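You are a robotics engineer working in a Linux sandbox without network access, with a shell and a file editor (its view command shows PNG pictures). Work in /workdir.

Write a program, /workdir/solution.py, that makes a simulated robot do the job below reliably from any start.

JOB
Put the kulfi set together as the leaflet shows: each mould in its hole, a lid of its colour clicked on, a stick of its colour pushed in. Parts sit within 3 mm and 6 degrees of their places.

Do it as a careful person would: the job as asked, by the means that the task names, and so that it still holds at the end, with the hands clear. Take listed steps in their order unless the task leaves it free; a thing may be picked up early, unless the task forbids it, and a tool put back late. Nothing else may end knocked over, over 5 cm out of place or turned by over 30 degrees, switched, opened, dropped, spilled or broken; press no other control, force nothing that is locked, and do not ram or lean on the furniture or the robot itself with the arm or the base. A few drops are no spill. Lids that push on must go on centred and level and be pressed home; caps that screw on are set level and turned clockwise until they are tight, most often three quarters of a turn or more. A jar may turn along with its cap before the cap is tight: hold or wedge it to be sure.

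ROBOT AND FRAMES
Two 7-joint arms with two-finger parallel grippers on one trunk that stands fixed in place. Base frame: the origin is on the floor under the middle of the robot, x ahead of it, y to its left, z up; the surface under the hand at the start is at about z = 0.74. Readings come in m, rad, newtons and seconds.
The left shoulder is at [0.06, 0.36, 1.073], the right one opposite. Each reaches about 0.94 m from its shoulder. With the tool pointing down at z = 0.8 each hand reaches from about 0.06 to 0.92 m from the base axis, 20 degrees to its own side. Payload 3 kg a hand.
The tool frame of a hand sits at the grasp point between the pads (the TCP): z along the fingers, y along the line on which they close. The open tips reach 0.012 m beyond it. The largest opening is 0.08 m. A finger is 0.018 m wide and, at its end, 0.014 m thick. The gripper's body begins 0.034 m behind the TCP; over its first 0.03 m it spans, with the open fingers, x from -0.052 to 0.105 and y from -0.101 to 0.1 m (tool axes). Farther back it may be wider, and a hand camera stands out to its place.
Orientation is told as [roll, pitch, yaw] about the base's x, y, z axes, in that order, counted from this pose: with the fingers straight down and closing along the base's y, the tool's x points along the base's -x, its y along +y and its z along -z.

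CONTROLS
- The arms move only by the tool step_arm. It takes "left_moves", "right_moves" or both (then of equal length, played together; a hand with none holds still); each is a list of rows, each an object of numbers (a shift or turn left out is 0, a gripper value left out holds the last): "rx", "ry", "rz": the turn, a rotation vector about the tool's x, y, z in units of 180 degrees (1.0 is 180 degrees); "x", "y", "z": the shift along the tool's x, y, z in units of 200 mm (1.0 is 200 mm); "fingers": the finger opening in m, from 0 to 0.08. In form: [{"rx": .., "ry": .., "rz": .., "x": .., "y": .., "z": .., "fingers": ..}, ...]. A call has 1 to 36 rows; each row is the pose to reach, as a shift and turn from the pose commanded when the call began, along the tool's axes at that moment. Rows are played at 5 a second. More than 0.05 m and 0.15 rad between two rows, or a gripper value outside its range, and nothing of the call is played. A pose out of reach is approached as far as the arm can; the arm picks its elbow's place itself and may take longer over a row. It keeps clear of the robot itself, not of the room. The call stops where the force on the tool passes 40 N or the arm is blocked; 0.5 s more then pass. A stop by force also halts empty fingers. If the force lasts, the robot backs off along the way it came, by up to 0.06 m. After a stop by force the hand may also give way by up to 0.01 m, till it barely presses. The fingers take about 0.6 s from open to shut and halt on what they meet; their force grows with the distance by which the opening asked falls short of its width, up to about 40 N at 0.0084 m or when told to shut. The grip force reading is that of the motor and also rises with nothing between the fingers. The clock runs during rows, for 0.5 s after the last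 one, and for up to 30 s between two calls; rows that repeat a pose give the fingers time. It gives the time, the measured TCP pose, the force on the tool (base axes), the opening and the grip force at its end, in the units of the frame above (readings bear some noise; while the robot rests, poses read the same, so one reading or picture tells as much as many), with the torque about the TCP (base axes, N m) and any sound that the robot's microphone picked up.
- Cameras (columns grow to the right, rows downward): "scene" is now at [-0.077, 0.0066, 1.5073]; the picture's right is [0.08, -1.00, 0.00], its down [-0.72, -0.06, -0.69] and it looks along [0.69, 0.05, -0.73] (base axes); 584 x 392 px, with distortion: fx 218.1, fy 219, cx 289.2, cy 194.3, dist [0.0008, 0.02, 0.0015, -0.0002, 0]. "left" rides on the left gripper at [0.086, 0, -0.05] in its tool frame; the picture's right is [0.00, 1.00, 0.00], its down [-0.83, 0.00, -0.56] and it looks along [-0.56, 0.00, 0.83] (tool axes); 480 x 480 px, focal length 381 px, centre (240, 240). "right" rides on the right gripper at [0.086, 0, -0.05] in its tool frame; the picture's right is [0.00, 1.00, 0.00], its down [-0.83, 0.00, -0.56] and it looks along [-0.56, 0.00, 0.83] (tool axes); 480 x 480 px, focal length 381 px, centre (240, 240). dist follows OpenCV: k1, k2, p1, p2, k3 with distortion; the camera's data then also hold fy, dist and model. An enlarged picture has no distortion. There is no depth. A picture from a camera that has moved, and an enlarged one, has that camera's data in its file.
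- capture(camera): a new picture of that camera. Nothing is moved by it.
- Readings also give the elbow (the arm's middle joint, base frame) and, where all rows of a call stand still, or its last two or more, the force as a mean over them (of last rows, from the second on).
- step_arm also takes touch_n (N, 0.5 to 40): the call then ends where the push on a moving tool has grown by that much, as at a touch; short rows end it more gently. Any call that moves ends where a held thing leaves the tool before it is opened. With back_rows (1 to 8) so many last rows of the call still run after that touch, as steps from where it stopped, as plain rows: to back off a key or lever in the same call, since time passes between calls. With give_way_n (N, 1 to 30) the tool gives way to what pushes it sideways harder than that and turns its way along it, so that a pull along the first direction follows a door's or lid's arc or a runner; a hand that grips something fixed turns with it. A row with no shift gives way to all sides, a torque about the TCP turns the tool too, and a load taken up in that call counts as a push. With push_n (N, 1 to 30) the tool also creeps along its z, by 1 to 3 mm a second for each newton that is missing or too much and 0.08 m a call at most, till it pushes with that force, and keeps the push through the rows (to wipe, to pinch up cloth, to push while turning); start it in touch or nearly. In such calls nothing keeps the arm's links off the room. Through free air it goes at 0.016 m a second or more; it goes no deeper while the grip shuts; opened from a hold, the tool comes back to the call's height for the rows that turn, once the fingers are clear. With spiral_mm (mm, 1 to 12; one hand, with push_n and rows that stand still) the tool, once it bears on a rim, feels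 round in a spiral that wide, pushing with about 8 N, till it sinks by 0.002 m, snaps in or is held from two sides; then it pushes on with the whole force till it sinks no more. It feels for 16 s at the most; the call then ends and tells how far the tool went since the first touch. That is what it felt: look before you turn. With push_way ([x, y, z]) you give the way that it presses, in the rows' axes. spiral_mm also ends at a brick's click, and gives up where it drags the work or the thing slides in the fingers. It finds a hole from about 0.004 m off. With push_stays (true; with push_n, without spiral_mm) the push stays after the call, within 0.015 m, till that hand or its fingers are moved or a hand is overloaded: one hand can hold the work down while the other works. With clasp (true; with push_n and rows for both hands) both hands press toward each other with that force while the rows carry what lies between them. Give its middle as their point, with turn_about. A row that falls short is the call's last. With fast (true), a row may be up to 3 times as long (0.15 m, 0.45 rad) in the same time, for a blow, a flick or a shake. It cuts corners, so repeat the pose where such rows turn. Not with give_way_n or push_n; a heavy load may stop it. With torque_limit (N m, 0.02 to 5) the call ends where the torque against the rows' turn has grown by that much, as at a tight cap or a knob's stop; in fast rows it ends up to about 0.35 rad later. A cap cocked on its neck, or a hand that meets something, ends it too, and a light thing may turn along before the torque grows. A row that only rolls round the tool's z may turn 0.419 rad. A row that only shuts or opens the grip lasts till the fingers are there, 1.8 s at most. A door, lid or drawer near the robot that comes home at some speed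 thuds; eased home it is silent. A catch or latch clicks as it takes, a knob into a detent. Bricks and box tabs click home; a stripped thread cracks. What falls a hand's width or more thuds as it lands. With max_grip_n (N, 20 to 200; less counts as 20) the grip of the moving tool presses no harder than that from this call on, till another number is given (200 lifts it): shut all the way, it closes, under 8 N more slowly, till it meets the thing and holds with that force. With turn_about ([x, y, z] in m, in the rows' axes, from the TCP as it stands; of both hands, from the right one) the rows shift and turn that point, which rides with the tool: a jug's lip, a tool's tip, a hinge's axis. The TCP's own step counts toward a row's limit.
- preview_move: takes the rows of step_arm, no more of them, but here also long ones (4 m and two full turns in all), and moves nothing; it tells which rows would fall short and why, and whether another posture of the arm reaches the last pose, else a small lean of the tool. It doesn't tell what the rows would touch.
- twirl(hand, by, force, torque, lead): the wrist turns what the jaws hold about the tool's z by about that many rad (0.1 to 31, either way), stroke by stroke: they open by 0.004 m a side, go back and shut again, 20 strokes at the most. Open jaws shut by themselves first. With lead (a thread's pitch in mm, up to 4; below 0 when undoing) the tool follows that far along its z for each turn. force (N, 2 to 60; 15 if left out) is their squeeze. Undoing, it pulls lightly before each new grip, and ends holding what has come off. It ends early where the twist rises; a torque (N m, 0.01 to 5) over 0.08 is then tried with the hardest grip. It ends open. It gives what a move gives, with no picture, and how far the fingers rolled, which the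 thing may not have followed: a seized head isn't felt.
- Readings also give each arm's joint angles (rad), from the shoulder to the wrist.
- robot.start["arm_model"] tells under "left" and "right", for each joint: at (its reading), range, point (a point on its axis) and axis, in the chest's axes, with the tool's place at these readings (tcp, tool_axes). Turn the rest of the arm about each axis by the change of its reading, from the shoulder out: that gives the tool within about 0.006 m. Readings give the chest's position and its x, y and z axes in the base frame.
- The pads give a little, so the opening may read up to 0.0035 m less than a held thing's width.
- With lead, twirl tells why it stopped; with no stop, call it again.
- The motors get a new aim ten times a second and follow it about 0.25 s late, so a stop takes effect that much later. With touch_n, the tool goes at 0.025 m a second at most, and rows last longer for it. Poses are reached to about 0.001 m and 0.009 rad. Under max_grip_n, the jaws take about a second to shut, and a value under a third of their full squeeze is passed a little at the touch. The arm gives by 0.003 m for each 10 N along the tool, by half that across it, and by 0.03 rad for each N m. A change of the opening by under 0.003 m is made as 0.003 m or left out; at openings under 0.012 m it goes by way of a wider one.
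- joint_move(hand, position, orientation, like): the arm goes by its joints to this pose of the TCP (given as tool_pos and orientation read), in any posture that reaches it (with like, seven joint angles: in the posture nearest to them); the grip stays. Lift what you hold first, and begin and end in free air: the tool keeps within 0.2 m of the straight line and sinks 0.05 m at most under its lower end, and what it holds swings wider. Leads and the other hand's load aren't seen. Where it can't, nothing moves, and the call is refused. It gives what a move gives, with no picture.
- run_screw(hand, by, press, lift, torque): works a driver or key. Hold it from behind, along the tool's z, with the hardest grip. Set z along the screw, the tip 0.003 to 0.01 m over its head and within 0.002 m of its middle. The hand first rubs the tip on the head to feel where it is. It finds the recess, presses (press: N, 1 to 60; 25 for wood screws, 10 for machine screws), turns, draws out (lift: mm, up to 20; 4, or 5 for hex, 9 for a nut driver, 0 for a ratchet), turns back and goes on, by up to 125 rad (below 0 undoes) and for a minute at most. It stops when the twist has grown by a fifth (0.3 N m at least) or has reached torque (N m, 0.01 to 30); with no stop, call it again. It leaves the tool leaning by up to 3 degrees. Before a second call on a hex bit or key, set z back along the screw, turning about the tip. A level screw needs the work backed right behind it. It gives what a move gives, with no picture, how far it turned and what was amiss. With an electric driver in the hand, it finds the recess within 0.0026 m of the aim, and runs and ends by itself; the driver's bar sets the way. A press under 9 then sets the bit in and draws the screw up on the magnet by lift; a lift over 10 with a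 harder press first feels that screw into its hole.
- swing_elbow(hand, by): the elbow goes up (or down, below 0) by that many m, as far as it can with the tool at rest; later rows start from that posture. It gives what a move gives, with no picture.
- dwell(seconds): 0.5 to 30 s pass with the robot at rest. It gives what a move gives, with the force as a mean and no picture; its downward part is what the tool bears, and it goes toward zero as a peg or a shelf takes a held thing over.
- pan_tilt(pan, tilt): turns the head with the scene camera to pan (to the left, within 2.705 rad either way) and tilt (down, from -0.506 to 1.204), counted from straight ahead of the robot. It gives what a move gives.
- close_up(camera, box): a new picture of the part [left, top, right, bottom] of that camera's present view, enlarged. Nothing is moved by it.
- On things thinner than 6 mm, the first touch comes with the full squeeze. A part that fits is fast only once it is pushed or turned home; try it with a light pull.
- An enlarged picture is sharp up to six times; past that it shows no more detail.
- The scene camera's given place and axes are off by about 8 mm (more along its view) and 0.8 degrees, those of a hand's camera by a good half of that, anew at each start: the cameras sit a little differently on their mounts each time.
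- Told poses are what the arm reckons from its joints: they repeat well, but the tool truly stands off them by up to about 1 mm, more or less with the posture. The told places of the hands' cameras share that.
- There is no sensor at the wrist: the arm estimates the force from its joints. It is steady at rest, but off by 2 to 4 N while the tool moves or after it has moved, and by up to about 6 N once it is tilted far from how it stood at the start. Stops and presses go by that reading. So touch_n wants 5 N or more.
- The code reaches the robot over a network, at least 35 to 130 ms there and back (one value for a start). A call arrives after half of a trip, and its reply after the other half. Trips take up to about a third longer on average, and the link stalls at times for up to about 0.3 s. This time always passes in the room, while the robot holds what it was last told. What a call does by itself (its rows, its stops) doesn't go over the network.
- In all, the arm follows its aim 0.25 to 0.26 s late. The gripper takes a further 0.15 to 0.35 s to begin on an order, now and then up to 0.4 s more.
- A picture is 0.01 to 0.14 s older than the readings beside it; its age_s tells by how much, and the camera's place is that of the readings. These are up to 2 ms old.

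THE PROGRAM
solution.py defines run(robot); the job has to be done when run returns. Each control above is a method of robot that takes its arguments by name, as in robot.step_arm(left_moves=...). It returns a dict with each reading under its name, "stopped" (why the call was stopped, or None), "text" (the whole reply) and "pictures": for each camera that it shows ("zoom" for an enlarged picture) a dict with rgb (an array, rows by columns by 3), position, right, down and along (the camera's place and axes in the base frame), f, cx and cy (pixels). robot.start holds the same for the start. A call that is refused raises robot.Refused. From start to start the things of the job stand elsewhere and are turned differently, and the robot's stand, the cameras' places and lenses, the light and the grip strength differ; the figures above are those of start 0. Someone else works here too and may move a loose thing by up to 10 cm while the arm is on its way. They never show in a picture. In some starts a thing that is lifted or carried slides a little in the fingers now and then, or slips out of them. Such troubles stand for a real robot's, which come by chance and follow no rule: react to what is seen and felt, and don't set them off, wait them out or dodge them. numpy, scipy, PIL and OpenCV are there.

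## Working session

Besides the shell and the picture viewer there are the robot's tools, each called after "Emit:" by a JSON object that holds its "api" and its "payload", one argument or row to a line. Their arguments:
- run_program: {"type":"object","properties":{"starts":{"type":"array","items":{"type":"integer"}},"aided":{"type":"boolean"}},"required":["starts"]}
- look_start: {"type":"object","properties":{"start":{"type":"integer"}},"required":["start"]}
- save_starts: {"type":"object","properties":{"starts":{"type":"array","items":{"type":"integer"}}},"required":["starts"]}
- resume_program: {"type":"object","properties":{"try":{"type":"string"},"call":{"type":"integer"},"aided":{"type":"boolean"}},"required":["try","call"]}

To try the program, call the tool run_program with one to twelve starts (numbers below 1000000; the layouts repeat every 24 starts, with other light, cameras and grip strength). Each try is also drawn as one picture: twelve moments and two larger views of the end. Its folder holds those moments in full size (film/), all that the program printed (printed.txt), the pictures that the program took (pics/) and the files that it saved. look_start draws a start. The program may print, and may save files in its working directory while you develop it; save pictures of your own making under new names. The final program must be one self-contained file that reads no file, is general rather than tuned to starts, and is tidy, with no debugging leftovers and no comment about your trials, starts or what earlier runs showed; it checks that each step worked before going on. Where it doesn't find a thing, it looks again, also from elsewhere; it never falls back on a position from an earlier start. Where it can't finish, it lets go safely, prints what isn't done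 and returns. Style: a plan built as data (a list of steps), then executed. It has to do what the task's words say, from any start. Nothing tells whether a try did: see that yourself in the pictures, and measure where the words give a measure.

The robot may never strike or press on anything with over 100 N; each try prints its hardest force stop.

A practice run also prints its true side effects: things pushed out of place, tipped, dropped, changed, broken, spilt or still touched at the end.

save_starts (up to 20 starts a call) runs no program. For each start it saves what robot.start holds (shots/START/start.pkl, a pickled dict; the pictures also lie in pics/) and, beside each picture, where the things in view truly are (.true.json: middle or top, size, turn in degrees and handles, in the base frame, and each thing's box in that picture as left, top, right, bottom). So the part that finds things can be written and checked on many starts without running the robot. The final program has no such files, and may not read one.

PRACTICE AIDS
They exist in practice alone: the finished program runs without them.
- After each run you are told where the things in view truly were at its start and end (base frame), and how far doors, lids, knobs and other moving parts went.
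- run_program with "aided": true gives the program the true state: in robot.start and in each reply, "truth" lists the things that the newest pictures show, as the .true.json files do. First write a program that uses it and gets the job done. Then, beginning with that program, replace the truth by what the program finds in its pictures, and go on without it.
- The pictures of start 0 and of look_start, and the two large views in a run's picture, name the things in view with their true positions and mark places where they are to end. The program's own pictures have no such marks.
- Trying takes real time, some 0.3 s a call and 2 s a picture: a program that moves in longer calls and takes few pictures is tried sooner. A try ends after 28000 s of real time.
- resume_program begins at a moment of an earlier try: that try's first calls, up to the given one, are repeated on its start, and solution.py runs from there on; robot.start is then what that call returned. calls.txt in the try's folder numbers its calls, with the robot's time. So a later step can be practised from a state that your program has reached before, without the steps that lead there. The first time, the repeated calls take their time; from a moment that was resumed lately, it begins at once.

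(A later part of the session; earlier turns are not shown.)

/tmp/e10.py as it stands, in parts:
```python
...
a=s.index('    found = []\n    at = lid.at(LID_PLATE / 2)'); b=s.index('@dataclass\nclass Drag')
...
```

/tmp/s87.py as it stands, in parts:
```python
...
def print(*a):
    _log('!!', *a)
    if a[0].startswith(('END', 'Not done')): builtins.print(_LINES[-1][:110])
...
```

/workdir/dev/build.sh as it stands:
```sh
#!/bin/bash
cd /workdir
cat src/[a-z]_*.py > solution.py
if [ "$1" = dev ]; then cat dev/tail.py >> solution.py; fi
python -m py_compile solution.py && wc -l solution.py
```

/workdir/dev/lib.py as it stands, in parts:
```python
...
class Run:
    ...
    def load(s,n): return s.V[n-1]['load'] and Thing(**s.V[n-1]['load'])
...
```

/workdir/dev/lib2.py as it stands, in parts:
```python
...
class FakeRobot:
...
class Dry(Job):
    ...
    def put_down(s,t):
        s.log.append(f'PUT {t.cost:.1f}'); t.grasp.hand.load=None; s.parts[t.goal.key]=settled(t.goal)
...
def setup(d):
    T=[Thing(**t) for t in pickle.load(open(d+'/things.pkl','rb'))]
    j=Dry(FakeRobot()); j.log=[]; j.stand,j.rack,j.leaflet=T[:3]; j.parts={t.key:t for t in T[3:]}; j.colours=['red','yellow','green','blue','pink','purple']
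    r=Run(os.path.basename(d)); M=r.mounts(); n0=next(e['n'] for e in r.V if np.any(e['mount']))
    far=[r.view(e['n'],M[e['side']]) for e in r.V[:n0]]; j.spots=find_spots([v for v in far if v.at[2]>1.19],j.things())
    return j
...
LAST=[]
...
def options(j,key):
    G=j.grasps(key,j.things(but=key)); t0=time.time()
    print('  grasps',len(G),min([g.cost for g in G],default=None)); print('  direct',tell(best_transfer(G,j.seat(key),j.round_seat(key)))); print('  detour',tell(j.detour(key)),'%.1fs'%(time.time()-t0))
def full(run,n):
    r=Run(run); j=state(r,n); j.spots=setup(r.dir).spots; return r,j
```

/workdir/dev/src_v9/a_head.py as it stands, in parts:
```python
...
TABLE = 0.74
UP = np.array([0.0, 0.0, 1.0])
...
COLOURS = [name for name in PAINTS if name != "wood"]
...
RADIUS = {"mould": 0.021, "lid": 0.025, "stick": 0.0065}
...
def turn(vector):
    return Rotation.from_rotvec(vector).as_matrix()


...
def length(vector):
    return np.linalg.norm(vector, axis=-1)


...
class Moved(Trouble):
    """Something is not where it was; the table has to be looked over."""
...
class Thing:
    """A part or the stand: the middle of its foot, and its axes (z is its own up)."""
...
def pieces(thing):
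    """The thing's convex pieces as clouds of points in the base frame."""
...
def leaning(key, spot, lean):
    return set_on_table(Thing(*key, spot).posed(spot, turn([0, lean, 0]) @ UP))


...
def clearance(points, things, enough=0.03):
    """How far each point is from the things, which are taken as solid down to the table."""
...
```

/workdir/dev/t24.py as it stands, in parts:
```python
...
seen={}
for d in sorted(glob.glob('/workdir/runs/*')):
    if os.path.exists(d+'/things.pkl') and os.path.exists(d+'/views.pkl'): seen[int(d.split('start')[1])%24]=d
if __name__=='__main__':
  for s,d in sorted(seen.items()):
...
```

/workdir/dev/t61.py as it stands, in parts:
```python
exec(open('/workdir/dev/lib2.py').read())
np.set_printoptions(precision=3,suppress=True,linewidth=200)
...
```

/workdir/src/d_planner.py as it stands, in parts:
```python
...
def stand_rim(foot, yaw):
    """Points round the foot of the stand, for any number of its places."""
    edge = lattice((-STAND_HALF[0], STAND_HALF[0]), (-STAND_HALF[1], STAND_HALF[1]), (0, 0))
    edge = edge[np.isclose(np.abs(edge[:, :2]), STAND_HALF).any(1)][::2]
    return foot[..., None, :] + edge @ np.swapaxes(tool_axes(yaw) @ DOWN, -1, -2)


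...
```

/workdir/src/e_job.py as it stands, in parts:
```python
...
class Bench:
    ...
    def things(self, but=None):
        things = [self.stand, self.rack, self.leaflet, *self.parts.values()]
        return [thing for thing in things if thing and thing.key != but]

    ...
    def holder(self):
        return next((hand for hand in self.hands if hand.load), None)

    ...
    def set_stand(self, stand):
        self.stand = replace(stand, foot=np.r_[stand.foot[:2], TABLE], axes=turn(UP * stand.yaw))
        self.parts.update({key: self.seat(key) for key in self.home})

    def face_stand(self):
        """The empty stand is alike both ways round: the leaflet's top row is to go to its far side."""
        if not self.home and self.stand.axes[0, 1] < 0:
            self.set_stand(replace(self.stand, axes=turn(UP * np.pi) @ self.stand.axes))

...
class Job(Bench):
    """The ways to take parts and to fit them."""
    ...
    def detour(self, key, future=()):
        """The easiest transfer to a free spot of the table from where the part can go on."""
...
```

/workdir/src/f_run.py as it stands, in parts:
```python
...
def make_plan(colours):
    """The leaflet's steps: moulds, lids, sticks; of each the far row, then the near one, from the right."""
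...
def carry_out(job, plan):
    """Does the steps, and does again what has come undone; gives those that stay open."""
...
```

Emit:
{"api": "run_program", "payload": {
  "starts": [120,122,123,125,127,128,129,130,134,135]
}}

```text
start 120: the program ran to its end; ended at 730 s after 428 calls; force stops 0; side effects: none; picture: runs/048_start120/film.png
truly, at the start (base frame, m): kulfi stand middle [0.727, 0.124, 0.765], turned 165.0 degrees; red mould middle [0.816, 0.291, 0.78], turned -116.0 degrees; red stick middle [0.501, 0.108, 0.791], turned -86.0 degrees; yellow mould middle [0.625, 0.464, 0.78], turned -18.0 degrees; yellow stick middle [0.49, 0.242, 0.791], turned -86.0 degrees; green mould middle [0.551, 0.481, 0.78], turned -22.0 degrees; green stick middle [0.504, 0.063, 0.791], turned -86.0 degrees; blue mould middle [0.726, 0.268, 0.78], turned 44.0 degrees; blue stick middle [0.497, 0.153, 0.791], turned -86.0 degrees; pink mould middle [0.567, 0.326, 0.78], turned 30.0 degrees; pink stick middle [0.508, 0.018, 0.791], turned -86.0 degrees; purple mould middle [0.779, 0.382, 0.78], turned -51.0 degrees; purple stick middle [0.494, 0.197, 0.791], turned -86.0 degrees; red lid middle [0.65, -0.173, 0.749], turned -175.0 degrees; yellow lid middle [0.502, -0.179, 0.749], turned -103.0 degrees; green lid middle [0.781, -0.273, 0.749], turned 92.0 degrees
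truly, at the end (base frame, m): kulfi stand middle [0.667, 0.065, 0.765], turned 125.0 degrees; red mould middle [0.656, 0.142, 0.788], turned -133.0 degrees; red stick middle [0.656, 0.142, 0.826], turned -85.0 degrees; yellow mould middle [0.695, 0.085, 0.788], turned -58.0 degrees; yellow stick middle [0.696, 0.085, 0.826], turned -96.0 degrees; green mould middle [0.736, 0.027, 0.788], turned -61.0 degrees; green stick middle [0.737, 0.027, 0.826], turned -76.0 degrees; blue mould middle [0.598, 0.101, 0.788], turned 4.0 degrees; blue stick middle [0.598, 0.101, 0.826], turned -85.0 degrees; pink mould middle [0.639, 0.044, 0.788], turned 9.0 degrees; pink stick middle [0.639, 0.044, 0.826], turned -76.0 degrees; purple mould middle [0.678, -0.013, 0.788], turned -105.0 degrees; purple stick middle [0.679, -0.013, 0.826], turned -95.0 degrees; red lid middle [0.656, 0.142, 0.829], turned -153.0 degrees; yellow lid middle [0.695, 0.085, 0.829], turned -93.0 degrees; green lid middle [0.736, 0.027, 0.829], turned 124.0 degrees
The kulfi set is put together.

start 122: the program ran to its end; ended at 845 s after 479 calls; force stops 0; side effects: none; picture: runs/048_start122/film.png
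truly, at the start (base frame, m): kulfi stand middle [0.789, 0.127, 0.765], turned 97.0 degrees; red mould middle [0.663, 0.267, 0.78], turned -75.0 degrees; red stick middle [0.549, 0.012, 0.791], turned -90.0 degrees; yellow mould middle [0.614, 0.424, 0.78], turned -17.0 degrees; yellow stick middle [0.549, 0.147, 0.791], turned -90.0 degrees; green mould middle [0.616, 0.137, 0.78], turned 178.0 degrees; green stick middle [0.549, -0.033, 0.791], turned -90.0 degrees; blue mould middle [0.549, 0.293, 0.78], turned -52.0 degrees; blue stick middle [0.549, 0.057, 0.791], turned -90.0 degrees; pink mould middle [0.477, 0.078, 0.78], turned -174.0 degrees; pink stick middle [0.549, -0.078, 0.791], turned -90.0 degrees; purple mould middle [0.76, 0.3, 0.78], turned 7.0 degrees; purple stick middle [0.549, 0.102, 0.791], turned -90.0 degrees; red lid middle [0.666, -0.162, 0.749], turned -94.0 degrees; yellow lid middle [0.64, -0.237, 0.749], turned -98.0 degrees; green lid middle [0.861, -0.396, 0.749], turned 40.0 degrees
truly, at the end (base frame, m): kulfi stand middle [0.686, -0.006, 0.765], turned 78.0 degrees; red mould middle [0.735, 0.054, 0.788], turned -95.0 degrees; red stick middle [0.736, 0.054, 0.826], turned -80.0 degrees; yellow mould middle [0.72, -0.014, 0.788], turned -50.0 degrees; yellow stick middle [0.72, -0.014, 0.826], turned -90.0 degrees; green mould middle [0.705, -0.082, 0.788], turned 81.0 degrees; green stick middle [0.705, -0.083, 0.826], turned -100.0 degrees; blue mould middle [0.667, 0.07, 0.788], turned -62.0 degrees; blue stick middle [0.668, 0.07, 0.826], turned -80.0 degrees; pink mould middle [0.651, 0.001, 0.788], turned 148.0 degrees; pink stick middle [0.651, 0.0, 0.826], turned -61.0 degrees; purple mould middle [0.637, -0.067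, 0.788], turned -4.0 degrees; purple stick middle [0.637, -0.067, 0.826], turned -100.0 degrees; red lid middle [0.735, 0.054, 0.829], turned -134.0 degrees; yellow lid middle [0.72, -0.014, 0.829], turned -124.0 degrees; green lid middle [0.705, -0.082, 0.829], turned 84.0 degrees
The kulfi set is put together.

start 123: the program ran to its end; ended at 827 s after 467 calls; force stops 0; side effects: none; picture: runs/048_start123/film.png
truly, at the start (base frame, m): kulfi stand middle [0.728, 0.043, 0.765], turned -23.0 degrees; red mould middle [0.721, 0.248, 0.78], turned -168.0 degrees; red stick middle [0.507, -0.035, 0.791], turned -98.0 degrees; yellow mould middle [0.642, 0.313, 0.78], turned -106.0 degrees; yellow stick middle [0.525, 0.099, 0.791], turned -98.0 degrees; green mould middle [0.847, 0.2, 0.78], turned -176.0 degrees; green stick middle [0.501, -0.08, 0.791], turned -98.0 degrees; blue mould middle [0.657, 0.449, 0.78], turned -99.0 degrees; blue stick middle [0.513, 0.01, 0.791], turned -98.0 degrees; pink mould middle [0.672, -0.131, 0.78], turned 97.0 degrees; pink stick middle [0.494, -0.124, 0.791], turned -98.0 degrees; purple mould middle [0.578, 0.193, 0.78], turned 86.0 degrees; purple stick middle [0.519, 0.054, 0.791], turned -98.0 degrees; red lid middle [0.848, -0.289, 0.749], turned 84.0 degrees; yellow lid middle [0.777, -0.143, 0.749], turned 131.0 degrees; green lid middle [0.61, -0.249, 0.749], turned 89.0 degrees
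truly, at the end (base frame, m): kulfi stand middle [0.69, 0.034, 0.765], turned -54.0 degrees; red mould middle [0.678, 0.112, 0.788], turned 163.0 degrees; red stick middle [0.678, 0.112, 0.826], turned -88.0 degrees; yellow mould middle [0.718, 0.054, 0.788], turned -134.0 degrees; yellow stick middle [0.719, 0.054, 0.826], turned -107.0 degrees; green mould middle [0.76, -0.002, 0.788], turned 123.0 degrees; green stick middle [0.76, -0.002, 0.826], turned -137.0 degrees; blue mould middle [0.621, 0.071, 0.788], turned -151.0 degrees; blue stick middle [0.621, 0.07, 0.826], turned -97.0 degrees; pink mould middle [0.662, 0.014, 0.788], turned 110.0 degrees; pink stick middle [0.663, 0.015, 0.826], turned -88.0 degrees; purple mould middle [0.703, -0.044, 0.788], turned 64.0 degrees; purple stick middle [0.703, -0.044, 0.826], turned -118.0 degrees; red lid middle [0.678, 0.112, 0.829], turned 144.0 degrees; yellow lid middle [0.718, 0.054, 0.829], turned 123.0 degrees; green lid middle [0.76, -0.002, 0.829], turned 109.0 degrees
draw the stand into reach: the white stand is not where it was
The kulfi set is put together.

start 125: the program ran to its end; ended at 761 s after 431 calls; force stops 0; side effects: none; picture: runs/048_start125/film.png
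truly, at the start (base frame, m): kulfi stand middle [0.698, 0.034, 0.765], turned -160.0 degrees; red mould middle [0.663, 0.209, 0.78], turned -96.0 degrees; red stick middle [0.506, -0.028, 0.791], turned -93.0 degrees; yellow mould middle [0.52, 0.183, 0.78], turned 174.0 degrees; yellow stick middle [0.514, 0.107, 0.791], turned -93.0 degrees; green mould middle [0.489, 0.271, 0.78], turned 167.0 degrees; green stick middle [0.504, -0.073, 0.791], turned -93.0 degrees; blue mould middle [0.733, 0.313, 0.78], turned 76.0 degrees; blue stick middle [0.509, 0.017, 0.791], turned -93.0 degrees; pink mould middle [0.593, 0.378, 0.78], turned 99.0 degrees; pink stick middle [0.502, -0.118, 0.791], turned -93.0 degrees; purple mould middle [0.785, 0.216, 0.78], turned -19.0 degrees; purple stick middle [0.511, 0.062, 0.791], turned -93.0 degrees; red lid middle [0.718, -0.136, 0.749], turned -105.0 degrees; yellow lid middle [0.677, -0.272, 0.749], turned 120.0 degrees; green lid middle [0.61, -0.138, 0.749], turned 88.0 degrees
truly, at the end (base frame, m): kulfi stand middle [0.669, 0.02, 0.765], turned -180.0 degrees; red mould middle [0.739, -0.015, 0.788], turned -86.0 degrees; red stick middle [0.739, -0.015, 0.826], turned -83.0 degrees; yellow mould middle [0.67, -0.015, 0.788], turned 135.0 degrees; yellow stick middle [0.67, -0.015, 0.826], turned -105.0 degrees; green mould middle [0.6, -0.015, 0.788], turned 148.0 degrees; green stick middle [0.6, -0.015, 0.826], turned -84.0 degrees; blue mould middle [0.739, 0.055, 0.788], turned 76.0 degrees; blue stick middle [0.739, 0.055, 0.826], turned -133.0 degrees; pink mould middle [0.668, 0.055, 0.788], turned 90.0 degrees; pink stick middle [0.669, 0.055, 0.826], turned -74.0 degrees; purple mould middle [0.598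, 0.055, 0.788], turned -28.0 degrees; purple stick middle [0.599, 0.054, 0.826], turned -83.0 degrees; red lid middle [0.739, -0.015, 0.829], turned -124.0 degrees; yellow lid middle [0.67, -0.015, 0.829], turned 113.0 degrees; green lid middle [0.599, -0.015, 0.829], turned 18.0 degrees
The kulfi set is put together.

start 127: the program ran to its end; ended at 747 s after 433 calls; force stops 0; side effects: none; picture: runs/048_start127/film.png
truly, at the start (base frame, m): kulfi stand middle [0.732, 0.074, 0.765], turned -125.0 degrees; red mould middle [0.554, 0.214, 0.78], turned -79.0 degrees; red stick middle [0.52, -0.02, 0.791], turned -103.0 degrees; yellow mould middle [0.691, 0.346, 0.78], turned -134.0 degrees; yellow stick middle [0.551, 0.112, 0.791], turned -103.0 degrees; green mould middle [0.582, 0.429, 0.78], turned 90.0 degrees; green stick middle [0.51, -0.064, 0.791], turned -103.0 degrees; blue mould middle [0.683, 0.251, 0.78], turned -12.0 degrees; blue stick middle [0.53, 0.024, 0.791], turned -103.0 degrees; pink mould middle [0.494, 0.289, 0.78], turned -40.0 degrees; pink stick middle [0.5, -0.108, 0.791], turned -103.0 degrees; purple mould middle [0.739, 0.501, 0.78], turned -57.0 degrees; purple stick middle [0.541, 0.068, 0.791], turned -103.0 degrees; red lid middle [0.796, -0.263, 0.749], turned 79.0 degrees; yellow lid middle [0.636, -0.14, 0.749], turned 147.0 degrees; green lid middle [0.875, -0.338, 0.749], turned 19.0 degrees
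truly, at the end (base frame, m): kulfi stand middle [0.658, 0.014, 0.765], turned -105.0 degrees; red mould middle [0.711, 0.073, 0.788], turned -89.0 degrees; red stick middle [0.711, 0.073, 0.826], turned -93.0 degrees; yellow mould middle [0.693, 0.006, 0.788], turned -158.0 degrees; yellow stick middle [0.693, 0.006, 0.826], turned -122.0 degrees; green mould middle [0.674, -0.062, 0.788], turned 49.0 degrees; green stick middle [0.675, -0.062, 0.826], turned -92.0 degrees; blue mould middle [0.643, 0.09, 0.788], turned -24.0 degrees; blue stick middle [0.644, 0.091, 0.826], turned -123.0 degrees; pink mould middle [0.625, 0.022, 0.788], turned -60.0 degrees; pink stick middle [0.625, 0.022, 0.826], turned -92.0 degrees; purple mould middle [0.606, -0.045, 0.788], turned -96.0 degrees; purple stick middle [0.607, -0.045, 0.826], turned -104.0 degrees; red lid middle [0.711, 0.073, 0.829], turned 59.0 degrees; yellow lid middle [0.693, 0.006, 0.829], turned 87.0 degrees; green lid middle [0.674, -0.062, 0.829], turned 56.0 degrees
The kulfi set is put together.

start 128: the program ran to its end; ended at 854 s after 486 calls; force stops 0; side effects: none; picture: runs/048_start128/film.png
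truly, at the start (base frame, m): kulfi stand middle [0.778, 0.086, 0.765], turned 54.0 degrees; red mould middle [0.772, 0.362, 0.78], turned -24.0 degrees; red stick middle [0.501, 0.101, 0.791], turned -91.0 degrees; yellow mould middle [0.516, 0.434, 0.78], turned 86.0 degrees; yellow stick middle [0.502, 0.236, 0.791], turned -91.0 degrees; green mould middle [0.67, 0.511, 0.78], turned 70.0 degrees; green stick middle [0.5, 0.056, 0.791], turned -91.0 degrees; blue mould middle [0.579, 0.069, 0.78], turned -36.0 degrees; blue stick middle [0.501, 0.146, 0.791], turned -91.0 degrees; pink mould middle [0.779, 0.279, 0.78], turned -140.0 degrees; pink stick middle [0.5, 0.011, 0.791], turned -91.0 degrees; purple mould middle [0.635, 0.281, 0.78], turned -83.0 degrees; purple stick middle [0.502, 0.191, 0.791], turned -91.0 degrees; red lid middle [0.639, -0.184, 0.749], turned -93.0 degrees; yellow lid middle [0.849, -0.1, 0.749], turned 51.0 degrees; green lid middle [0.764, -0.244, 0.749], turned -145.0 degrees
truly, at the end (base frame, m): kulfi stand middle [0.687, 0.056, 0.765], turned 94.0 degrees; red mould middle [0.718, 0.128, 0.788], turned -45.0 degrees; red stick middle [0.719, 0.128, 0.826], turned -70.0 degrees; yellow mould middle [0.723, 0.057, 0.788], turned 57.0 degrees; yellow stick middle [0.723, 0.057, 0.826], turned -101.0 degrees; green mould middle [0.727, -0.013, 0.788], turned 29.0 degrees; green stick middle [0.727, -0.013, 0.826], turned -81.0 degrees; blue mould middle [0.647, 0.123, 0.788], turned -63.0 degrees; blue stick middle [0.648, 0.123, 0.826], turned -91.0 degrees; pink mould middle [0.652, 0.053, 0.788], turned -142.0 degrees; pink stick middle [0.653, 0.053, 0.826], turned -79.0 degrees; purple mould middle [0.657, -0.016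, 0.788], turned -82.0 degrees; purple stick middle [0.657, -0.016, 0.826], turned -103.0 degrees; red lid middle [0.718, 0.128, 0.829], turned -84.0 degrees; yellow lid middle [0.723, 0.057, 0.829], turned 95.0 degrees; green lid middle [0.727, -0.013, 0.829], turned -145.0 degrees
fit the blue lid: the blue lid is not where it was
The kulfi set is put together.

start 129: the program ran to its end; ended at 859 s after 505 calls; force stops 0; side effects: none; picture: runs/048_start129/film.png
truly, at the start (base frame, m): kulfi stand middle [0.69, 0.075, 0.765], turned 91.0 degrees; red mould middle [0.689, 0.261, 0.78], turned 158.0 degrees; red stick middle [0.507, 0.067, 0.791], turned -89.0 degrees; yellow mould middle [0.527, 0.28, 0.78], turned -6.0 degrees; yellow stick middle [0.505, 0.202, 0.791], turned -89.0 degrees; green mould middle [0.837, 0.457, 0.78], turned 169.0 degrees; green stick middle [0.508, 0.022, 0.791], turned -89.0 degrees; blue mould middle [0.623, 0.425, 0.78], turned 15.0 degrees; blue stick middle [0.506, 0.112, 0.791], turned -89.0 degrees; pink mould middle [0.787, 0.261, 0.78], turned -52.0 degrees; pink stick middle [0.509, -0.023, 0.791], turned -89.0 degrees; purple mould middle [0.483, 0.49, 0.78], turned 20.0 degrees; purple stick middle [0.506, 0.157, 0.791], turned -89.0 degrees; red lid middle [0.798, -0.292, 0.749], turned 72.0 degrees; yellow lid middle [0.612, -0.131, 0.749], turned 73.0 degrees; green lid middle [0.776, -0.095, 0.749], turned 147.0 degrees
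truly, at the end (base frame, m): kulfi stand middle [0.647, 0.044, 0.765], turned 91.0 degrees; red mould middle [0.681, 0.114, 0.788], turned 139.0 degrees; red stick middle [0.682, 0.114, 0.826], turned -79.0 degrees; yellow mould middle [0.683, 0.044, 0.788], turned -24.0 degrees; yellow stick middle [0.683, 0.044, 0.826], turned -99.0 degrees; green mould middle [0.684, -0.025, 0.788], turned 117.0 degrees; green stick middle [0.683, -0.025, 0.826], turned -89.0 degrees; blue mould middle [0.611, 0.112, 0.788], turned 3.0 degrees; blue stick middle [0.611, 0.112, 0.826], turned -90.0 degrees; pink mould middle [0.612, 0.042, 0.788], turned -53.0 degrees; pink stick middle [0.612, 0.042, 0.826], turned -98.0 degrees; purple mould middle [0.614, -0.027, 0.788], turned -1.0 degrees; purple stick middle [0.614, -0.026, 0.826], turned -99.0 degrees; red lid middle [0.681, 0.114, 0.829], turned 124.0 degrees; yellow lid middle [0.683, 0.044, 0.829], turned 52.0 degrees; green lid middle [0.684, -0.025, 0.829], turned -173.0 degrees
fit the red lid: the red lid is not where it was
The kulfi set is put together.

start 130: the program ran to its end; ended at 802 s after 453 calls; force stops 0; side effects: none; picture: runs/048_start130/film.png
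truly, at the start (base frame, m): kulfi stand middle [0.726, 0.085, 0.765], turned -11.0 degrees; red mould middle [0.628, 0.444, 0.78], turned 178.0 degrees; red stick middle [0.499, 0.083, 0.791], turned -93.0 degrees; yellow mould middle [0.589, 0.364, 0.78], turned 114.0 degrees; yellow stick middle [0.507, 0.218, 0.791], turned -93.0 degrees; green mould middle [0.773, 0.23, 0.78], turned -126.0 degrees; green stick middle [0.497, 0.038, 0.791], turned -93.0 degrees; blue mould middle [0.68, 0.281, 0.78], turned -150.0 degrees; blue stick middle [0.502, 0.128, 0.791], turned -93.0 degrees; pink mould middle [0.773, 0.339, 0.78], turned -173.0 degrees; pink stick middle [0.494, -0.007, 0.791], turned -93.0 degrees; purple mould middle [0.497, 0.369, 0.78], turned 74.0 degrees; purple stick middle [0.505, 0.173, 0.791], turned -93.0 degrees; red lid middle [0.704, -0.144, 0.749], turned -1.0 degrees; yellow lid middle [0.554, -0.314, 0.749], turned 135.0 degrees; green lid middle [0.617, -0.136, 0.749], turned -128.0 degrees
truly, at the end (base frame, m): kulfi stand middle [0.667, 0.055, 0.765], turned -50.0 degrees; red mould middle [0.649, 0.131, 0.788], turned 148.0 degrees; red stick middle [0.649, 0.13, 0.826], turned -79.0 degrees; yellow mould middle [0.693, 0.077, 0.788], turned 82.0 degrees; yellow stick middle [0.694, 0.078, 0.826], turned -103.0 degrees; green mould middle [0.738, 0.024, 0.788], turned -141.0 degrees; green stick middle [0.739, 0.024, 0.826], turned -83.0 degrees; blue mould middle [0.596, 0.087, 0.788], turned 171.0 degrees; blue stick middle [0.596, 0.087, 0.826], turned -103.0 degrees; pink mould middle [0.64, 0.032, 0.788], turned 148.0 degrees; pink stick middle [0.64, 0.032, 0.826], turned -112.0 degrees; purple mould middle [0.685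, -0.021, 0.788], turned 25.0 degrees; purple stick middle [0.685, -0.021, 0.826], turned -122.0 degrees; red lid middle [0.649, 0.131, 0.829], turned 29.0 degrees; yellow lid middle [0.693, 0.077, 0.829], turned 173.0 degrees; green lid middle [0.738, 0.024, 0.829], turned -134.0 degrees
The kulfi set is put together.

start 134: the program ran to its end; ended at 745 s after 427 calls; force stops 0; side effects: none; picture: runs/048_start134/film.png
truly, at the start (base frame, m): kulfi stand middle [0.705, 0.05, 0.765], turned -90.0 degrees; red mould middle [0.82, 0.167, 0.78], turned -20.0 degrees; red stick middle [0.526, 0.024, 0.791], turned -92.0 degrees; yellow mould middle [0.787, 0.324, 0.78], turned -120.0 degrees; yellow stick middle [0.532, 0.159, 0.791], turned -92.0 degrees; green mould middle [0.671, 0.203, 0.78], turned -22.0 degrees; green stick middle [0.525, -0.021, 0.791], turned -92.0 degrees; blue mould middle [0.529, 0.414, 0.78], turned 73.0 degrees; blue stick middle [0.528, 0.069, 0.791], turned -92.0 degrees; pink mould middle [0.559, 0.281, 0.78], turned 23.0 degrees; pink stick middle [0.523, -0.066, 0.791], turned -92.0 degrees; purple mould middle [0.636, 0.378, 0.78], turned 140.0 degrees; purple stick middle [0.53, 0.114, 0.791], turned -92.0 degrees; red lid middle [0.529, -0.389, 0.749], turned 129.0 degrees; yellow lid middle [0.483, -0.181, 0.749], turned 93.0 degrees; green lid middle [0.636, -0.295, 0.749], turned -84.0 degrees
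truly, at the end (base frame, m): kulfi stand middle [0.675, 0.036, 0.765], turned -70.0 degrees; red mould middle [0.684, 0.114, 0.788], turned -47.0 degrees; red stick middle [0.684, 0.114, 0.826], turned -82.0 degrees; yellow mould middle [0.708, 0.048, 0.788], turned -140.0 degrees; yellow stick middle [0.709, 0.048, 0.826], turned -93.0 degrees; green mould middle [0.733, -0.017, 0.788], turned -51.0 degrees; green stick middle [0.733, -0.017, 0.826], turned -102.0 degrees; blue mould middle [0.619, 0.09, 0.788], turned 3.0 degrees; blue stick middle [0.619, 0.09, 0.826], turned -82.0 degrees; pink mould middle [0.642, 0.025, 0.788], turned -38.0 degrees; pink stick middle [0.643, 0.025, 0.826], turned -92.0 degrees; purple mould middle [0.666, -0.041, 0.788], turned 70.0 degrees; purple stick middle [0.666, -0.041, 0.826], turned -103.0 degrees; red lid middle [0.684, 0.114, 0.829], turned 158.0 degrees; yellow lid middle [0.708, 0.048, 0.829], turned 94.0 degrees; green lid middle [0.733, -0.017, 0.829], turned -64.0 degrees
The kulfi set is put together.

start 135: the program ran to its end; ended at 849 s after 486 calls; force stops 0; side effects: none; picture: runs/048_start135/film.png
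truly, at the start (base frame, m): kulfi stand middle [0.761, 0.035, 0.765], turned 175.0 degrees; red mould middle [0.664, 0.288, 0.78], turned 179.0 degrees; red stick middle [0.553, 0.121, 0.791], turned -83.0 degrees; yellow mould middle [0.667, 0.488, 0.78], turned -114.0 degrees; yellow stick middle [0.538, 0.255, 0.791], turned -83.0 degrees; green mould middle [0.87, 0.513, 0.78], turned -95.0 degrees; green stick middle [0.558, 0.076, 0.791], turned -83.0 degrees; blue mould middle [0.751, 0.574, 0.78], turned -180.0 degrees; blue stick middle [0.548, 0.166, 0.791], turned -83.0 degrees; pink mould middle [0.735, 0.303, 0.78], turned -156.0 degrees; pink stick middle [0.564, 0.032, 0.791], turned -83.0 degrees; purple mould middle [0.862, 0.273, 0.78], turned -49.0 degrees; purple stick middle [0.543, 0.21, 0.791], turned -83.0 degrees; red lid middle [0.803, -0.393, 0.749], turned -128.0 degrees; yellow lid middle [0.628, -0.146, 0.749], turned 98.0 degrees; green lid middle [0.838, -0.252, 0.749], turned 27.0 degrees
truly, at the end (base frame, m): kulfi stand middle [0.671, 0.006, 0.765], turned -95.0 degrees; red mould middle [0.712, 0.073, 0.788], turned 151.0 degrees; red stick middle [0.712, 0.072, 0.826], turned -84.0 degrees; yellow mould middle [0.707, 0.003, 0.788], turned -154.0 degrees; yellow stick middle [0.707, 0.003, 0.826], turned -96.0 degrees; green mould middle [0.7, -0.066, 0.788], turned 175.0 degrees; green stick middle [0.7, -0.066, 0.826], turned -115.0 degrees; blue mould middle [0.642, 0.079, 0.788], turned 160.0 degrees; blue stick middle [0.642, 0.079, 0.826], turned -95.0 degrees; pink mould middle [0.636, 0.009, 0.788], turned -163.0 degrees; pink stick middle [0.637, 0.01, 0.826], turned -85.0 degrees; purple mould middle [0.63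, -0.061, 0.788], turned -68.0 degrees; purple stick middle [0.63, -0.062, 0.826], turned -105.0 degrees; red lid middle [0.712, 0.073, 0.829], turned -117.0 degrees; yellow lid middle [0.707, 0.003, 0.829], turned 78.0 degrees; green lid middle [0.7, -0.066, 0.829], turned 66.0 degrees
fit the pink stick: the pink stick is not where it was
The kulfi set is put together.
```

```bash
cd /workdir; cp solution.py dev/solution_v10.py; cp -r src dev/src_v10; ls runs/048_start125 runs/048_start125/film start0 start0/pics; cat runs/048_start125/printed.txt
```

```text
runs/048_start125:
calls.txt
film
film.png
pics
printed.txt
solution.py

runs/048_start125/film:
00_0s.png
01_27s.png
02_64s.png
03_107s.png
04_140s.png
05_176s.png
06_248s.png
07_311s.png
08_387s.png
09_479s.png
10_665s.png
11_761s.png

start0:
pics

start0/pics:
000_left.json
000_left.png
000_right.json
000_right.png
000_scene.json
000_scene.png
The kulfi set is put together.
```

View /workdir/start0/pics/000_scene.png

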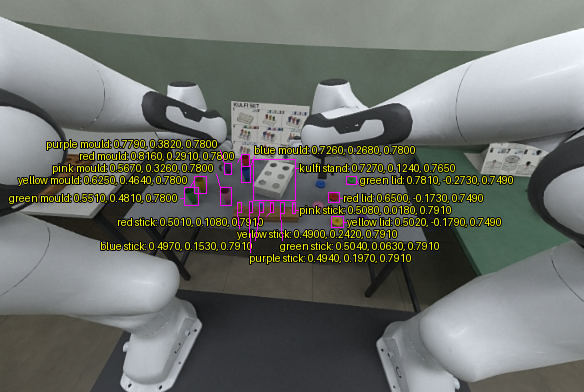

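```bash
cd /workdir; ls runs/048_start125/pics | head -40 | tr '\n' ' '; ls runs/00*/pics/*zoom*.png pics 2>/dev/null | head -20
```

```text
000_left.json 000_left.png 000_right.json 000_right.png 000_scene.json 000_scene.png 004_right.json 004_right.png 006_right.json 006_right.png 008_right.json 008_right.png 011_right.json 011_right.png 013_right.json 013_right.png 016_right.json 016_right.png 020_left.json 020_left.png 022_left.json 022_left.png 024_left.json 024_left.png 027_left.json 027_left.png 029_left.json 029_left.png 032_left.json 032_left.png 036_right.json 036_right.png 039_right.json 039_right.png 041_right.json 041_right.png 044_right.json 044_right.png 046_right.json 046_right.png runs/004_start0/pics/005_zoom.png
runs/004_start0/pics/008_zoom.png
runs/004_start0/pics/009_zoom.png
runs/006_start0/pics/016_zoom.png
runs/006_start0/pics/019_zoom.png
runs/006_start0/pics/023_zoom.png
runs/006_start0/pics/026_zoom.png
runs/006_start0/pics/048_zoom.png
runs/006_start0/pics/050_zoom.png
runs/006_start0/pics/054_zoom.png
runs/006_start0/pics/056_zoom.png
runs/006_start0/pics/061_zoom.png
runs/007_start0/pics/042_zoom.png
runs/007_start0/pics/089_zoom.png
runs/007_start0/pics/139_zoom.png
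runs/007_start0/pics/144_zoom.png

pics:
```

```bash
cd /workdir; python - <<'E'
import cv2,glob,numpy as np
fs=['runs/004_start0/pics/005_zoom.png','runs/004_start0/pics/008_zoom.png','runs/004_start0/pics/009_zoom.png']
ims=[cv2.imread(f) for f in fs]; print([i.shape for i in ims])
ims=[cv2.resize(i,(int(i.shape[1]*640/i.shape[0]),640)) for i in ims]
cv2.imwrite('dev/v.png',np.hstack(ims)[::-1,::-1])
E
```

```text
[(391, 584, 3), (480, 480, 3), (480, 480, 3)]
```

View /workdir/dev/v.png

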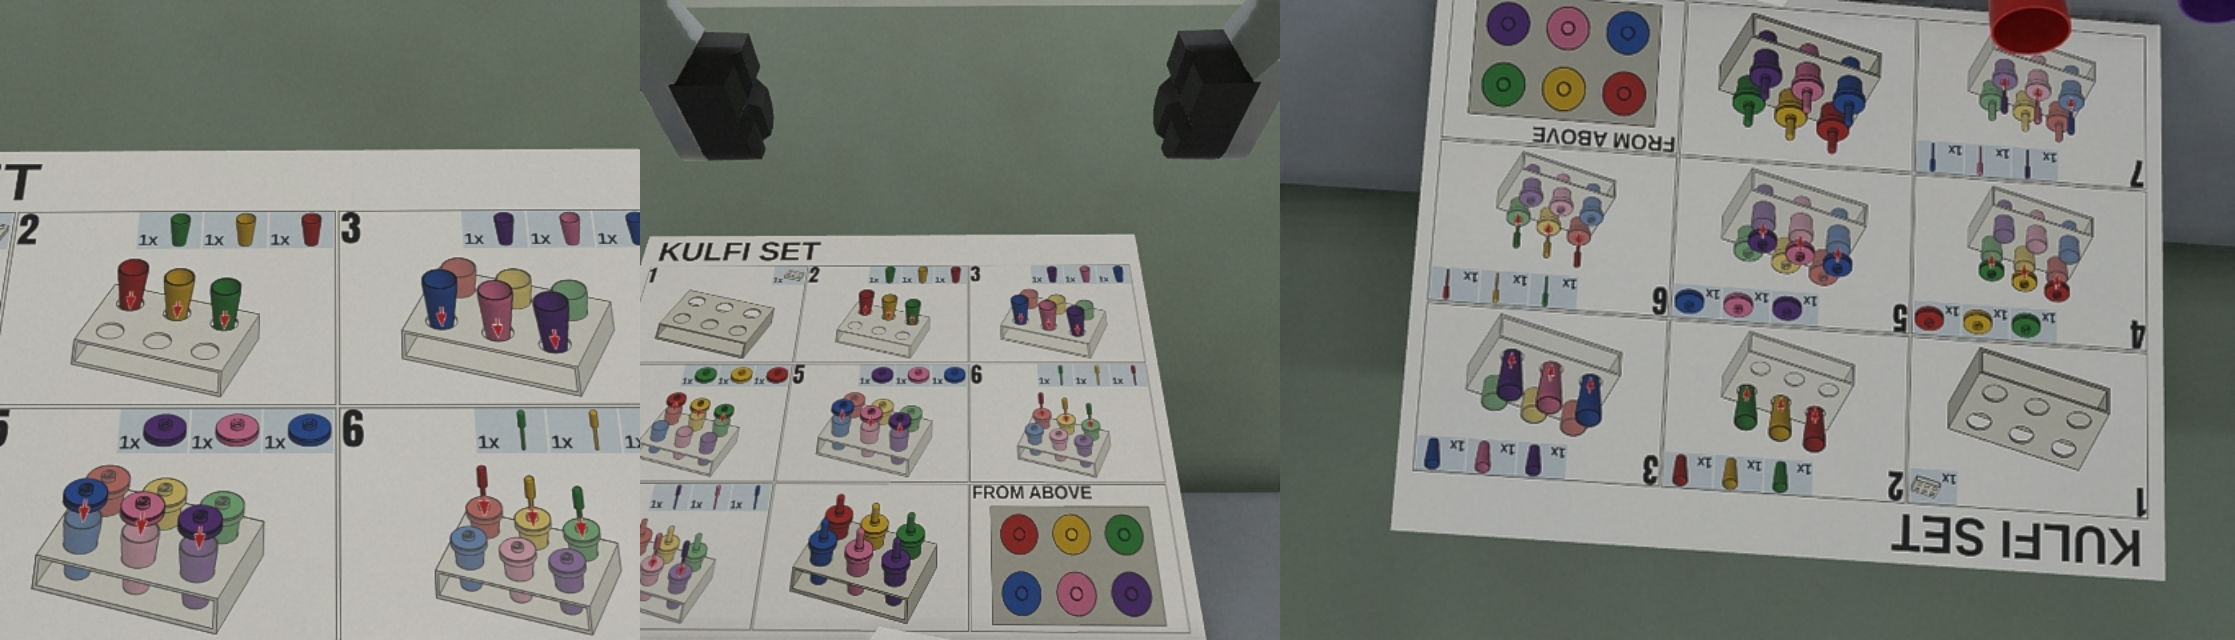

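```bash
cd /workdir; cat > dev/t62.py <<'E'
# dry run of the planning on synthetic layouts
exec(open('/workdir/dev/lib2.py').read())
class Dry2(Dry):
    def drag(s,d):
        k=d.touch.load.key; sh=d.shift*min(1,0.027/length(d.shift)); s.parts[k]=replace(s.parts[k],foot=s.parts[k].foot+sh); s.log.append(f'DRAG {d.touch.load.name} {d.cost:.1f}'); raise Moved('drag')
    def let_go(s,hand):
        room = clearance(s.spots, s.things(), 0.14) - 0.1 * length(s.spots - s.stand.foot)
        room -= length((s.spots - hand.shoulder)[:, :2]) > 0.75
        k=hand.load.key; s.parts[k]=leaning(k,s.spots[room.argmax()],0); hand.load=None; s.log.append(f'LETGO {k}'); raise Moved('let go')
    def park(s,h): pass
    def survey(s): return []
    def find_all(s,*a): pass
    def free_hands(s,but=None):
        h=s.holder()
        if h and h.load.key!=but:
            t=s.detour(h.load.key); s.put_down(t) if t else s.let_go(h)
_dsn=Job.draw_stand_near
def dsn(j):
    try: _dsn(j)
    except StopIteration:
        j.set_stand(replace(j.stand,foot=j.stand.foot+LAST[0],axes=turn(UP*LAST[1])@j.stand.axes)); j.face_stand(); j.log.append('STAND(%.2f,%.2f)'%tuple(j.stand.foot[:2]))
Job.draw_stand_near=dsn
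Job.check_set=lambda j:None
def bases():
    if os.path.exists('/workdir/dev/bases.pkl'): return pickle.load(open('/workdir/dev/bases.pkl','rb'))
    seen={}
    for d in sorted(glob.glob('/workdir/runs/*')):
        n=int(os.path.basename(d)[:3])
        if os.path.exists(d+'/things.pkl') and os.path.exists(d+'/views.pkl') and (n<36 and n!=34 or n==47): seen[int(d.split('start')[1])%24]=d
    B={}
    for s,d in sorted(seen.items()):
        j=setup(d); B[s]=([vars(t) for t in j.things()],j.spots)
    pickle.dump(B,open('/workdir/dev/bases.pkl','wb')); return B
B=bases()
def centre(T): return np.array([(T[1].foot[0]+T[2].foot[0])/2,(T[0].foot[1]+T[1].foot[1]+T[2].foot[1]+.14)/3,TABLE])
POOL={'mould':[],'lid':[]}
for s,(T,_) in B.items():
    T=[Thing(**t) for t in T]; c=centre(T)
    for t in T[3:]:
        if t.kind in POOL: POOL[t.kind].append((t.foot-c)*[1,1,0])
def synth(seed,far=0.90):
    rng=np.random.default_rng(seed); s=int(rng.integers(24)); T,spots=B[s]; T=[Thing(**t) for t in T]; c=centre(T)
    for _ in range(100):
        st=replace(T[0],foot=T[0].foot+np.r_[rng.normal(0,.02,2),0],axes=turn(UP*rng.uniform(0,np.pi)))
        if clearance(stand_rim(st.foot,st.yaw),T[1:3]).min()>0.02 : T[0]=st; break
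    new=T[:3]+[t for t in T if t.kind=='stick']
    for kind,col in itertools.product(('mould','lid'),COLOURS):
        while True:
            p=c+POOL[kind][rng.integers(len(POOL[kind]))]+np.r_[rng.normal(0,.03,2),0]
            if min(length((p-[.06,y,0])[:2]) for y in(.36,-.36))>far or p[0]<c[0]-.28: continue
            if clearance(p[None],new,0.1)[0]>RADIUS[kind]+0.022: break
        new.append(Thing(kind,col,p))
    j=Dry2(FakeRobot()); j.log=[]; j.stand,j.rack,j.leaflet=new[:3]; j.parts={t.key:t for t in new[3:]}; j.colours=['red','yellow','green','blue','pink','purple']; j.spots=spots; j.face_stand()
    return s,j
_print=print
def go(seed):
    s,j=synth(seed); t0=time.time()
    global print
    print=lambda *a: j.log.append('!!'+a[0].split(': ')[-1]) if not a[0].endswith(('drag','let go')) else None
    rest=carry_out(j,make_plan(j.colours)); print=_print
    out=[]
    for k,l in enumerate(j.log):
        if l.startswith('PUT'): out.append(j.log[k-1][5:]+' '+l)
        elif l.startswith(('STAND','DRAG','LETGO','!!')): 
            if not out or out[-1]!=l: out.append(l)
        elif l.startswith('ins') and j.log[k-1].startswith('pick') and max(float(l.split()[1]),float(j.log[k-1].split()[-1].strip('b')))>1.2: out.append(j.log[k-1][5:]+' '+l)
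    print(seed,'base',s,'FAILED '+rest[0].text if rest else 'ok',' | '.join(out),'%.0fs'%(time.time()-t0),flush=True)
if __name__=='__main__':
    for seed in range(int(sys.argv[1]),int(sys.argv[2])): go(seed)
E
timeout 500 python dev/t62.py 0 3 2>&1 | cut -c1-300
```

```text
0 base 20 ok yellow lid 0.1 PUT 1.1 | STAND(0.70,0.02) 16s
1 base 11 ok DRAG pink lid 0.8 | pink lid 1.3 PUT 1.4 | STAND(0.73,-0.04) 48s
2 base 20 ok STAND(0.69,0.03) 16s
```

```bash
cd /workdir; export OMP_NUM_THREADS=1 OPENBLAS_NUM_THREADS=1; nohup python dev/t62.py 3 80 > dev/o1.txt 2>&1 &
cd /workdir; export OMP_NUM_THREADS=1 OPENBLAS_NUM_THREADS=1; nohup python dev/t62.py 80 160 > dev/o2.txt 2>&1 &
sleep 570; cat /workdir/dev/o1.txt /workdir/dev/o2.txt | cut -c1-260
```

```text
3 base 19 ok STAND(0.64,0.06) 16s
4 base 17 ok STAND(0.68,0.03) 17s
5 base 16 ok green lid 0.1 PUT 1.0 | DRAG yellow lid 2.2 | yellow lid 2.4 PUT 1.7 | STAND(0.72,0.02) 35s
6 base 10 ok STAND(0.67,-0.01) 14s
7 base 22 ok STAND(0.67,-0.04) 13s
8 base 17 ok STAND(0.67,0.02) 15s
9 base 10 ok STAND(0.67,0.02) 15s
10 base 18 ok STAND(0.69,0.04) 15s
11 base 3 ok STAND(0.68,0.04) 14s
12 base 14 ok STAND(0.68,0.03) 15s
13 base 21 ok blue lid 0.0 PUT 1.0 | DRAG yellow lid 1.5 | STAND(0.67,-0.02) | yellow lid 1.6 ins 0.6 42s
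14 base 3 ok STAND(0.68,-0.00) 12s
15 base 22 ok STAND(0.68,-0.04) 13s
16 base 12 ok STAND(0.67,-0.00) 13s
17 base 17 ok STAND(0.67,-0.01) 11s
18 base 21 ok green lid 0.0 PUT 1.0 | purple lid 0.5 PUT 1.2 | STAND(0.76,0.01) 20s
19 base 14 ok STAND(0.68,0.05) 13s
20 base 21 ok purple lid 0.0 PUT 1.0 | STAND(0.69,-0.02) | green lid 4.5b PUT 2.2 17s
21 base 7 ok STAND(0.66,0.03) 13s
22 base 18 ok STAND(0.70,0.05) 16s
23 base 0 ok blue lid 0.0 PUT 1.0 | STAND(0.67,0.05) 22s
24 base 9 ok STAND(0.67,0.02) 12s
25 base 12 ok purple mould 0.0 PUT 1.0 | STAND(0.63,0.09) 20s
26 base 20 ok STAND(0.68,0.02) | red lid 1.4 ins 0.7 13s
27 base 0 ok STAND(0.64,0.05) 14s
28 base 15 ok STAND(0.69,0.01) 12s
29 base 22 ok STAND(0.68,-0.03) 13s
30 base 2 ok STAND(0.71,-0.00) 12s
31 base 13 ok blue mould 0.0 PUT 1.0 | STAND(0.65,0.06) 13s
32 base 21 ok red mould 0.0 PUT 1.0 | yellow lid 0.1 PUT 1.0 | red lid 0.0 PUT 1.0 | STAND(0.71,-0.03) | green lid 2.2 ins 0.7 22s
33 base 21 ok red lid 0.0 PUT 1.0 | purple lid 0.0 PUT 1.0 | DRAG yellow lid 1.8 | blue lid 4.2b PUT 2.1 | STAND(0.70,-0.03) | yellow lid 1.7 PUT 1.8 48s
34 base 1 ok green lid 0.0 PUT 1.0 | STAND(0.72,0.03) | pink lid 2.6 ins 1.3 19s
80 base 21 ok green lid 0.0 PUT 1.0 | pink lid 2.1b PUT 1.4 | DRAG blue lid 1.6 | STAND(0.70,-0.01) | blue lid 1.4 PUT 1.7 | yellow mould 1.9 ins 0.8 55s
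81 base 1 ok STAND(0.72,0.04) 12s
82 base 17 ok STAND(0.67,-0.02) 14s
83 base 17 ok STAND(0.67,-0.02) 12s
84 base 15 ok STAND(0.68,0.02) 13s
85 base 17 ok STAND(0.68,-0.00) 13s
86 base 22 ok STAND(0.67,-0.06) 13s
87 base 14 ok STAND(0.66,0.03) 16s
88 base 12 ok green lid 0.0 PUT 1.0 | STAND(0.68,0.04) 19s
89 base 20 ok STAND(0.69,0.03) 11s
90 base 15 ok DRAG green lid 1.5 | STAND(0.69,0.02) 34s
91 base 17 ok STAND(0.68,0.08) 15s
92 base 10 ok STAND(0.66,0.01) 12s
93 base 22 ok STAND(0.68,-0.02) 12s
94 base 1 ok STAND(0.71,0.00) 11s
95 base 10 ok green mould 0.0 PUT 1.0 | STAND(0.66,0.08) 17s
96 base 19 ok yellow lid 1.6b PUT 1.1 | STAND(0.66,0.02) 19s
97 base 3 ok STAND(0.68,0.00) 13s
98 base 8 ok yellow lid 0.0 PUT 1.0 | STAND(0.66,0.01) 18s
99 base 22 ok STAND(0.67,-0.01) 10s
100 base 18 ok purple lid 0.0 PUT 1.0 | STAND(0.68,0.07) 18s
101 base 7 ok STAND(0.66,0.03) 11s
102 base 10 ok STAND(0.65,0.04) 13s
103 base 13 ok purple lid 0.0 PUT 1.0 | STAND(0.65,0.06) 21s
104 base 16 ok red lid 0.0 PUT 1.0 | green lid 1.0 PUT 1.4 | STAND(0.73,0.05) 19s
105 base 6 ok STAND(0.70,0.00) | yellow lid 0.1 PUT 1.0 20s
106 base 13 ok STAND(0.61,0.12) 12s
107 base 2 ok STAND(0.68,0.02) 13s
108 base 0 ok STAND(0.62,0.14) 13s
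109 base 13 ok red mould 0.0 PUT 1.0 | STAND(0.64,0.08) 14s
110 base 14 ok STAND(0.65,0.03) 12s
111 base 11 ok STAND(0.72,0.01) | blue lid 2.6 ins 1.3 14s
112 base 4 ok STAND(0.69,-0.02) 15s
113 base 6 ok STAND(0.66,0.03) 13s
114 base 3 ok STAND(0.69,0.02) 14s
```

```bash
cd /workdir; dev/build.sh dev; sleep 560; cat dev/o1.txt dev/o2.txt | wc -l; grep -h -E 'FAILED|!!|LETGO|Error' dev/o1.txt dev/o2.txt | cut -c1-400
```

```text
2069 solution.py
157
40 base 13 FAILED fit the yellow stick blue mould 0.0 PUT 1.0 | yellow lid 0.1 PUT 1.0 | STAND(0.59,0.14) | purple lid 1.6 ins 0.6 | !!found no way to bring the yellow stick to its seat 36s
```

```bash
cd /workdir; pgrep -af t62; cat > dev/t63.py <<'E'
exec(open('/workdir/dev/t62.py').read().split("if __name__")[0])
def draw(j,name='v'):
    im=np.full((760,1300,3),255,np.uint8)
    P=lambda p:(int((0.75-p[1])*900),int((1.1-p[0])*900))
    C=dict(red=(0,0,220),yellow=(0,200,230),green=(0,160,0),blue=(220,60,0),pink=(180,130,255),purple=(160,0,130),white=(120,120,120),wood=(40,90,150))
    for t in j.things():
        for c in pieces(t):
            h=cv2.convexHull(np.int32([P(p) for p in c])); cv2.polylines(im,[h],True,C[t.colour],1)
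    cv2.imwrite(f'/workdir/dev/{name}.png',im); return im
s,j=synth(int(sys.argv[1])); a=draw(j)
rest=carry_out(j,make_plan(j.colours)); b=draw(j)
cv2.imwrite('/workdir/dev/v.png',cv2.resize(np.hstack([a,b]),None,fx=.6,fy=.6,interpolation=cv2.INTER_AREA))
for st in rest[:1]: options(j,st.part)
print(j.stand.foot,j.rack.foot,np.degrees([j.stand.yaw,j.rack.yaw]))
E
python dev/t63.py 40 | uniq
```

```text
fit the yellow stick: found no way to bring the yellow stick to its seat
  grasps 0 None
  direct None
  detour None 0.8s
[0.59 0.14 0.74] [0.53 0.   0.74] [-69.26  84.  ]
```

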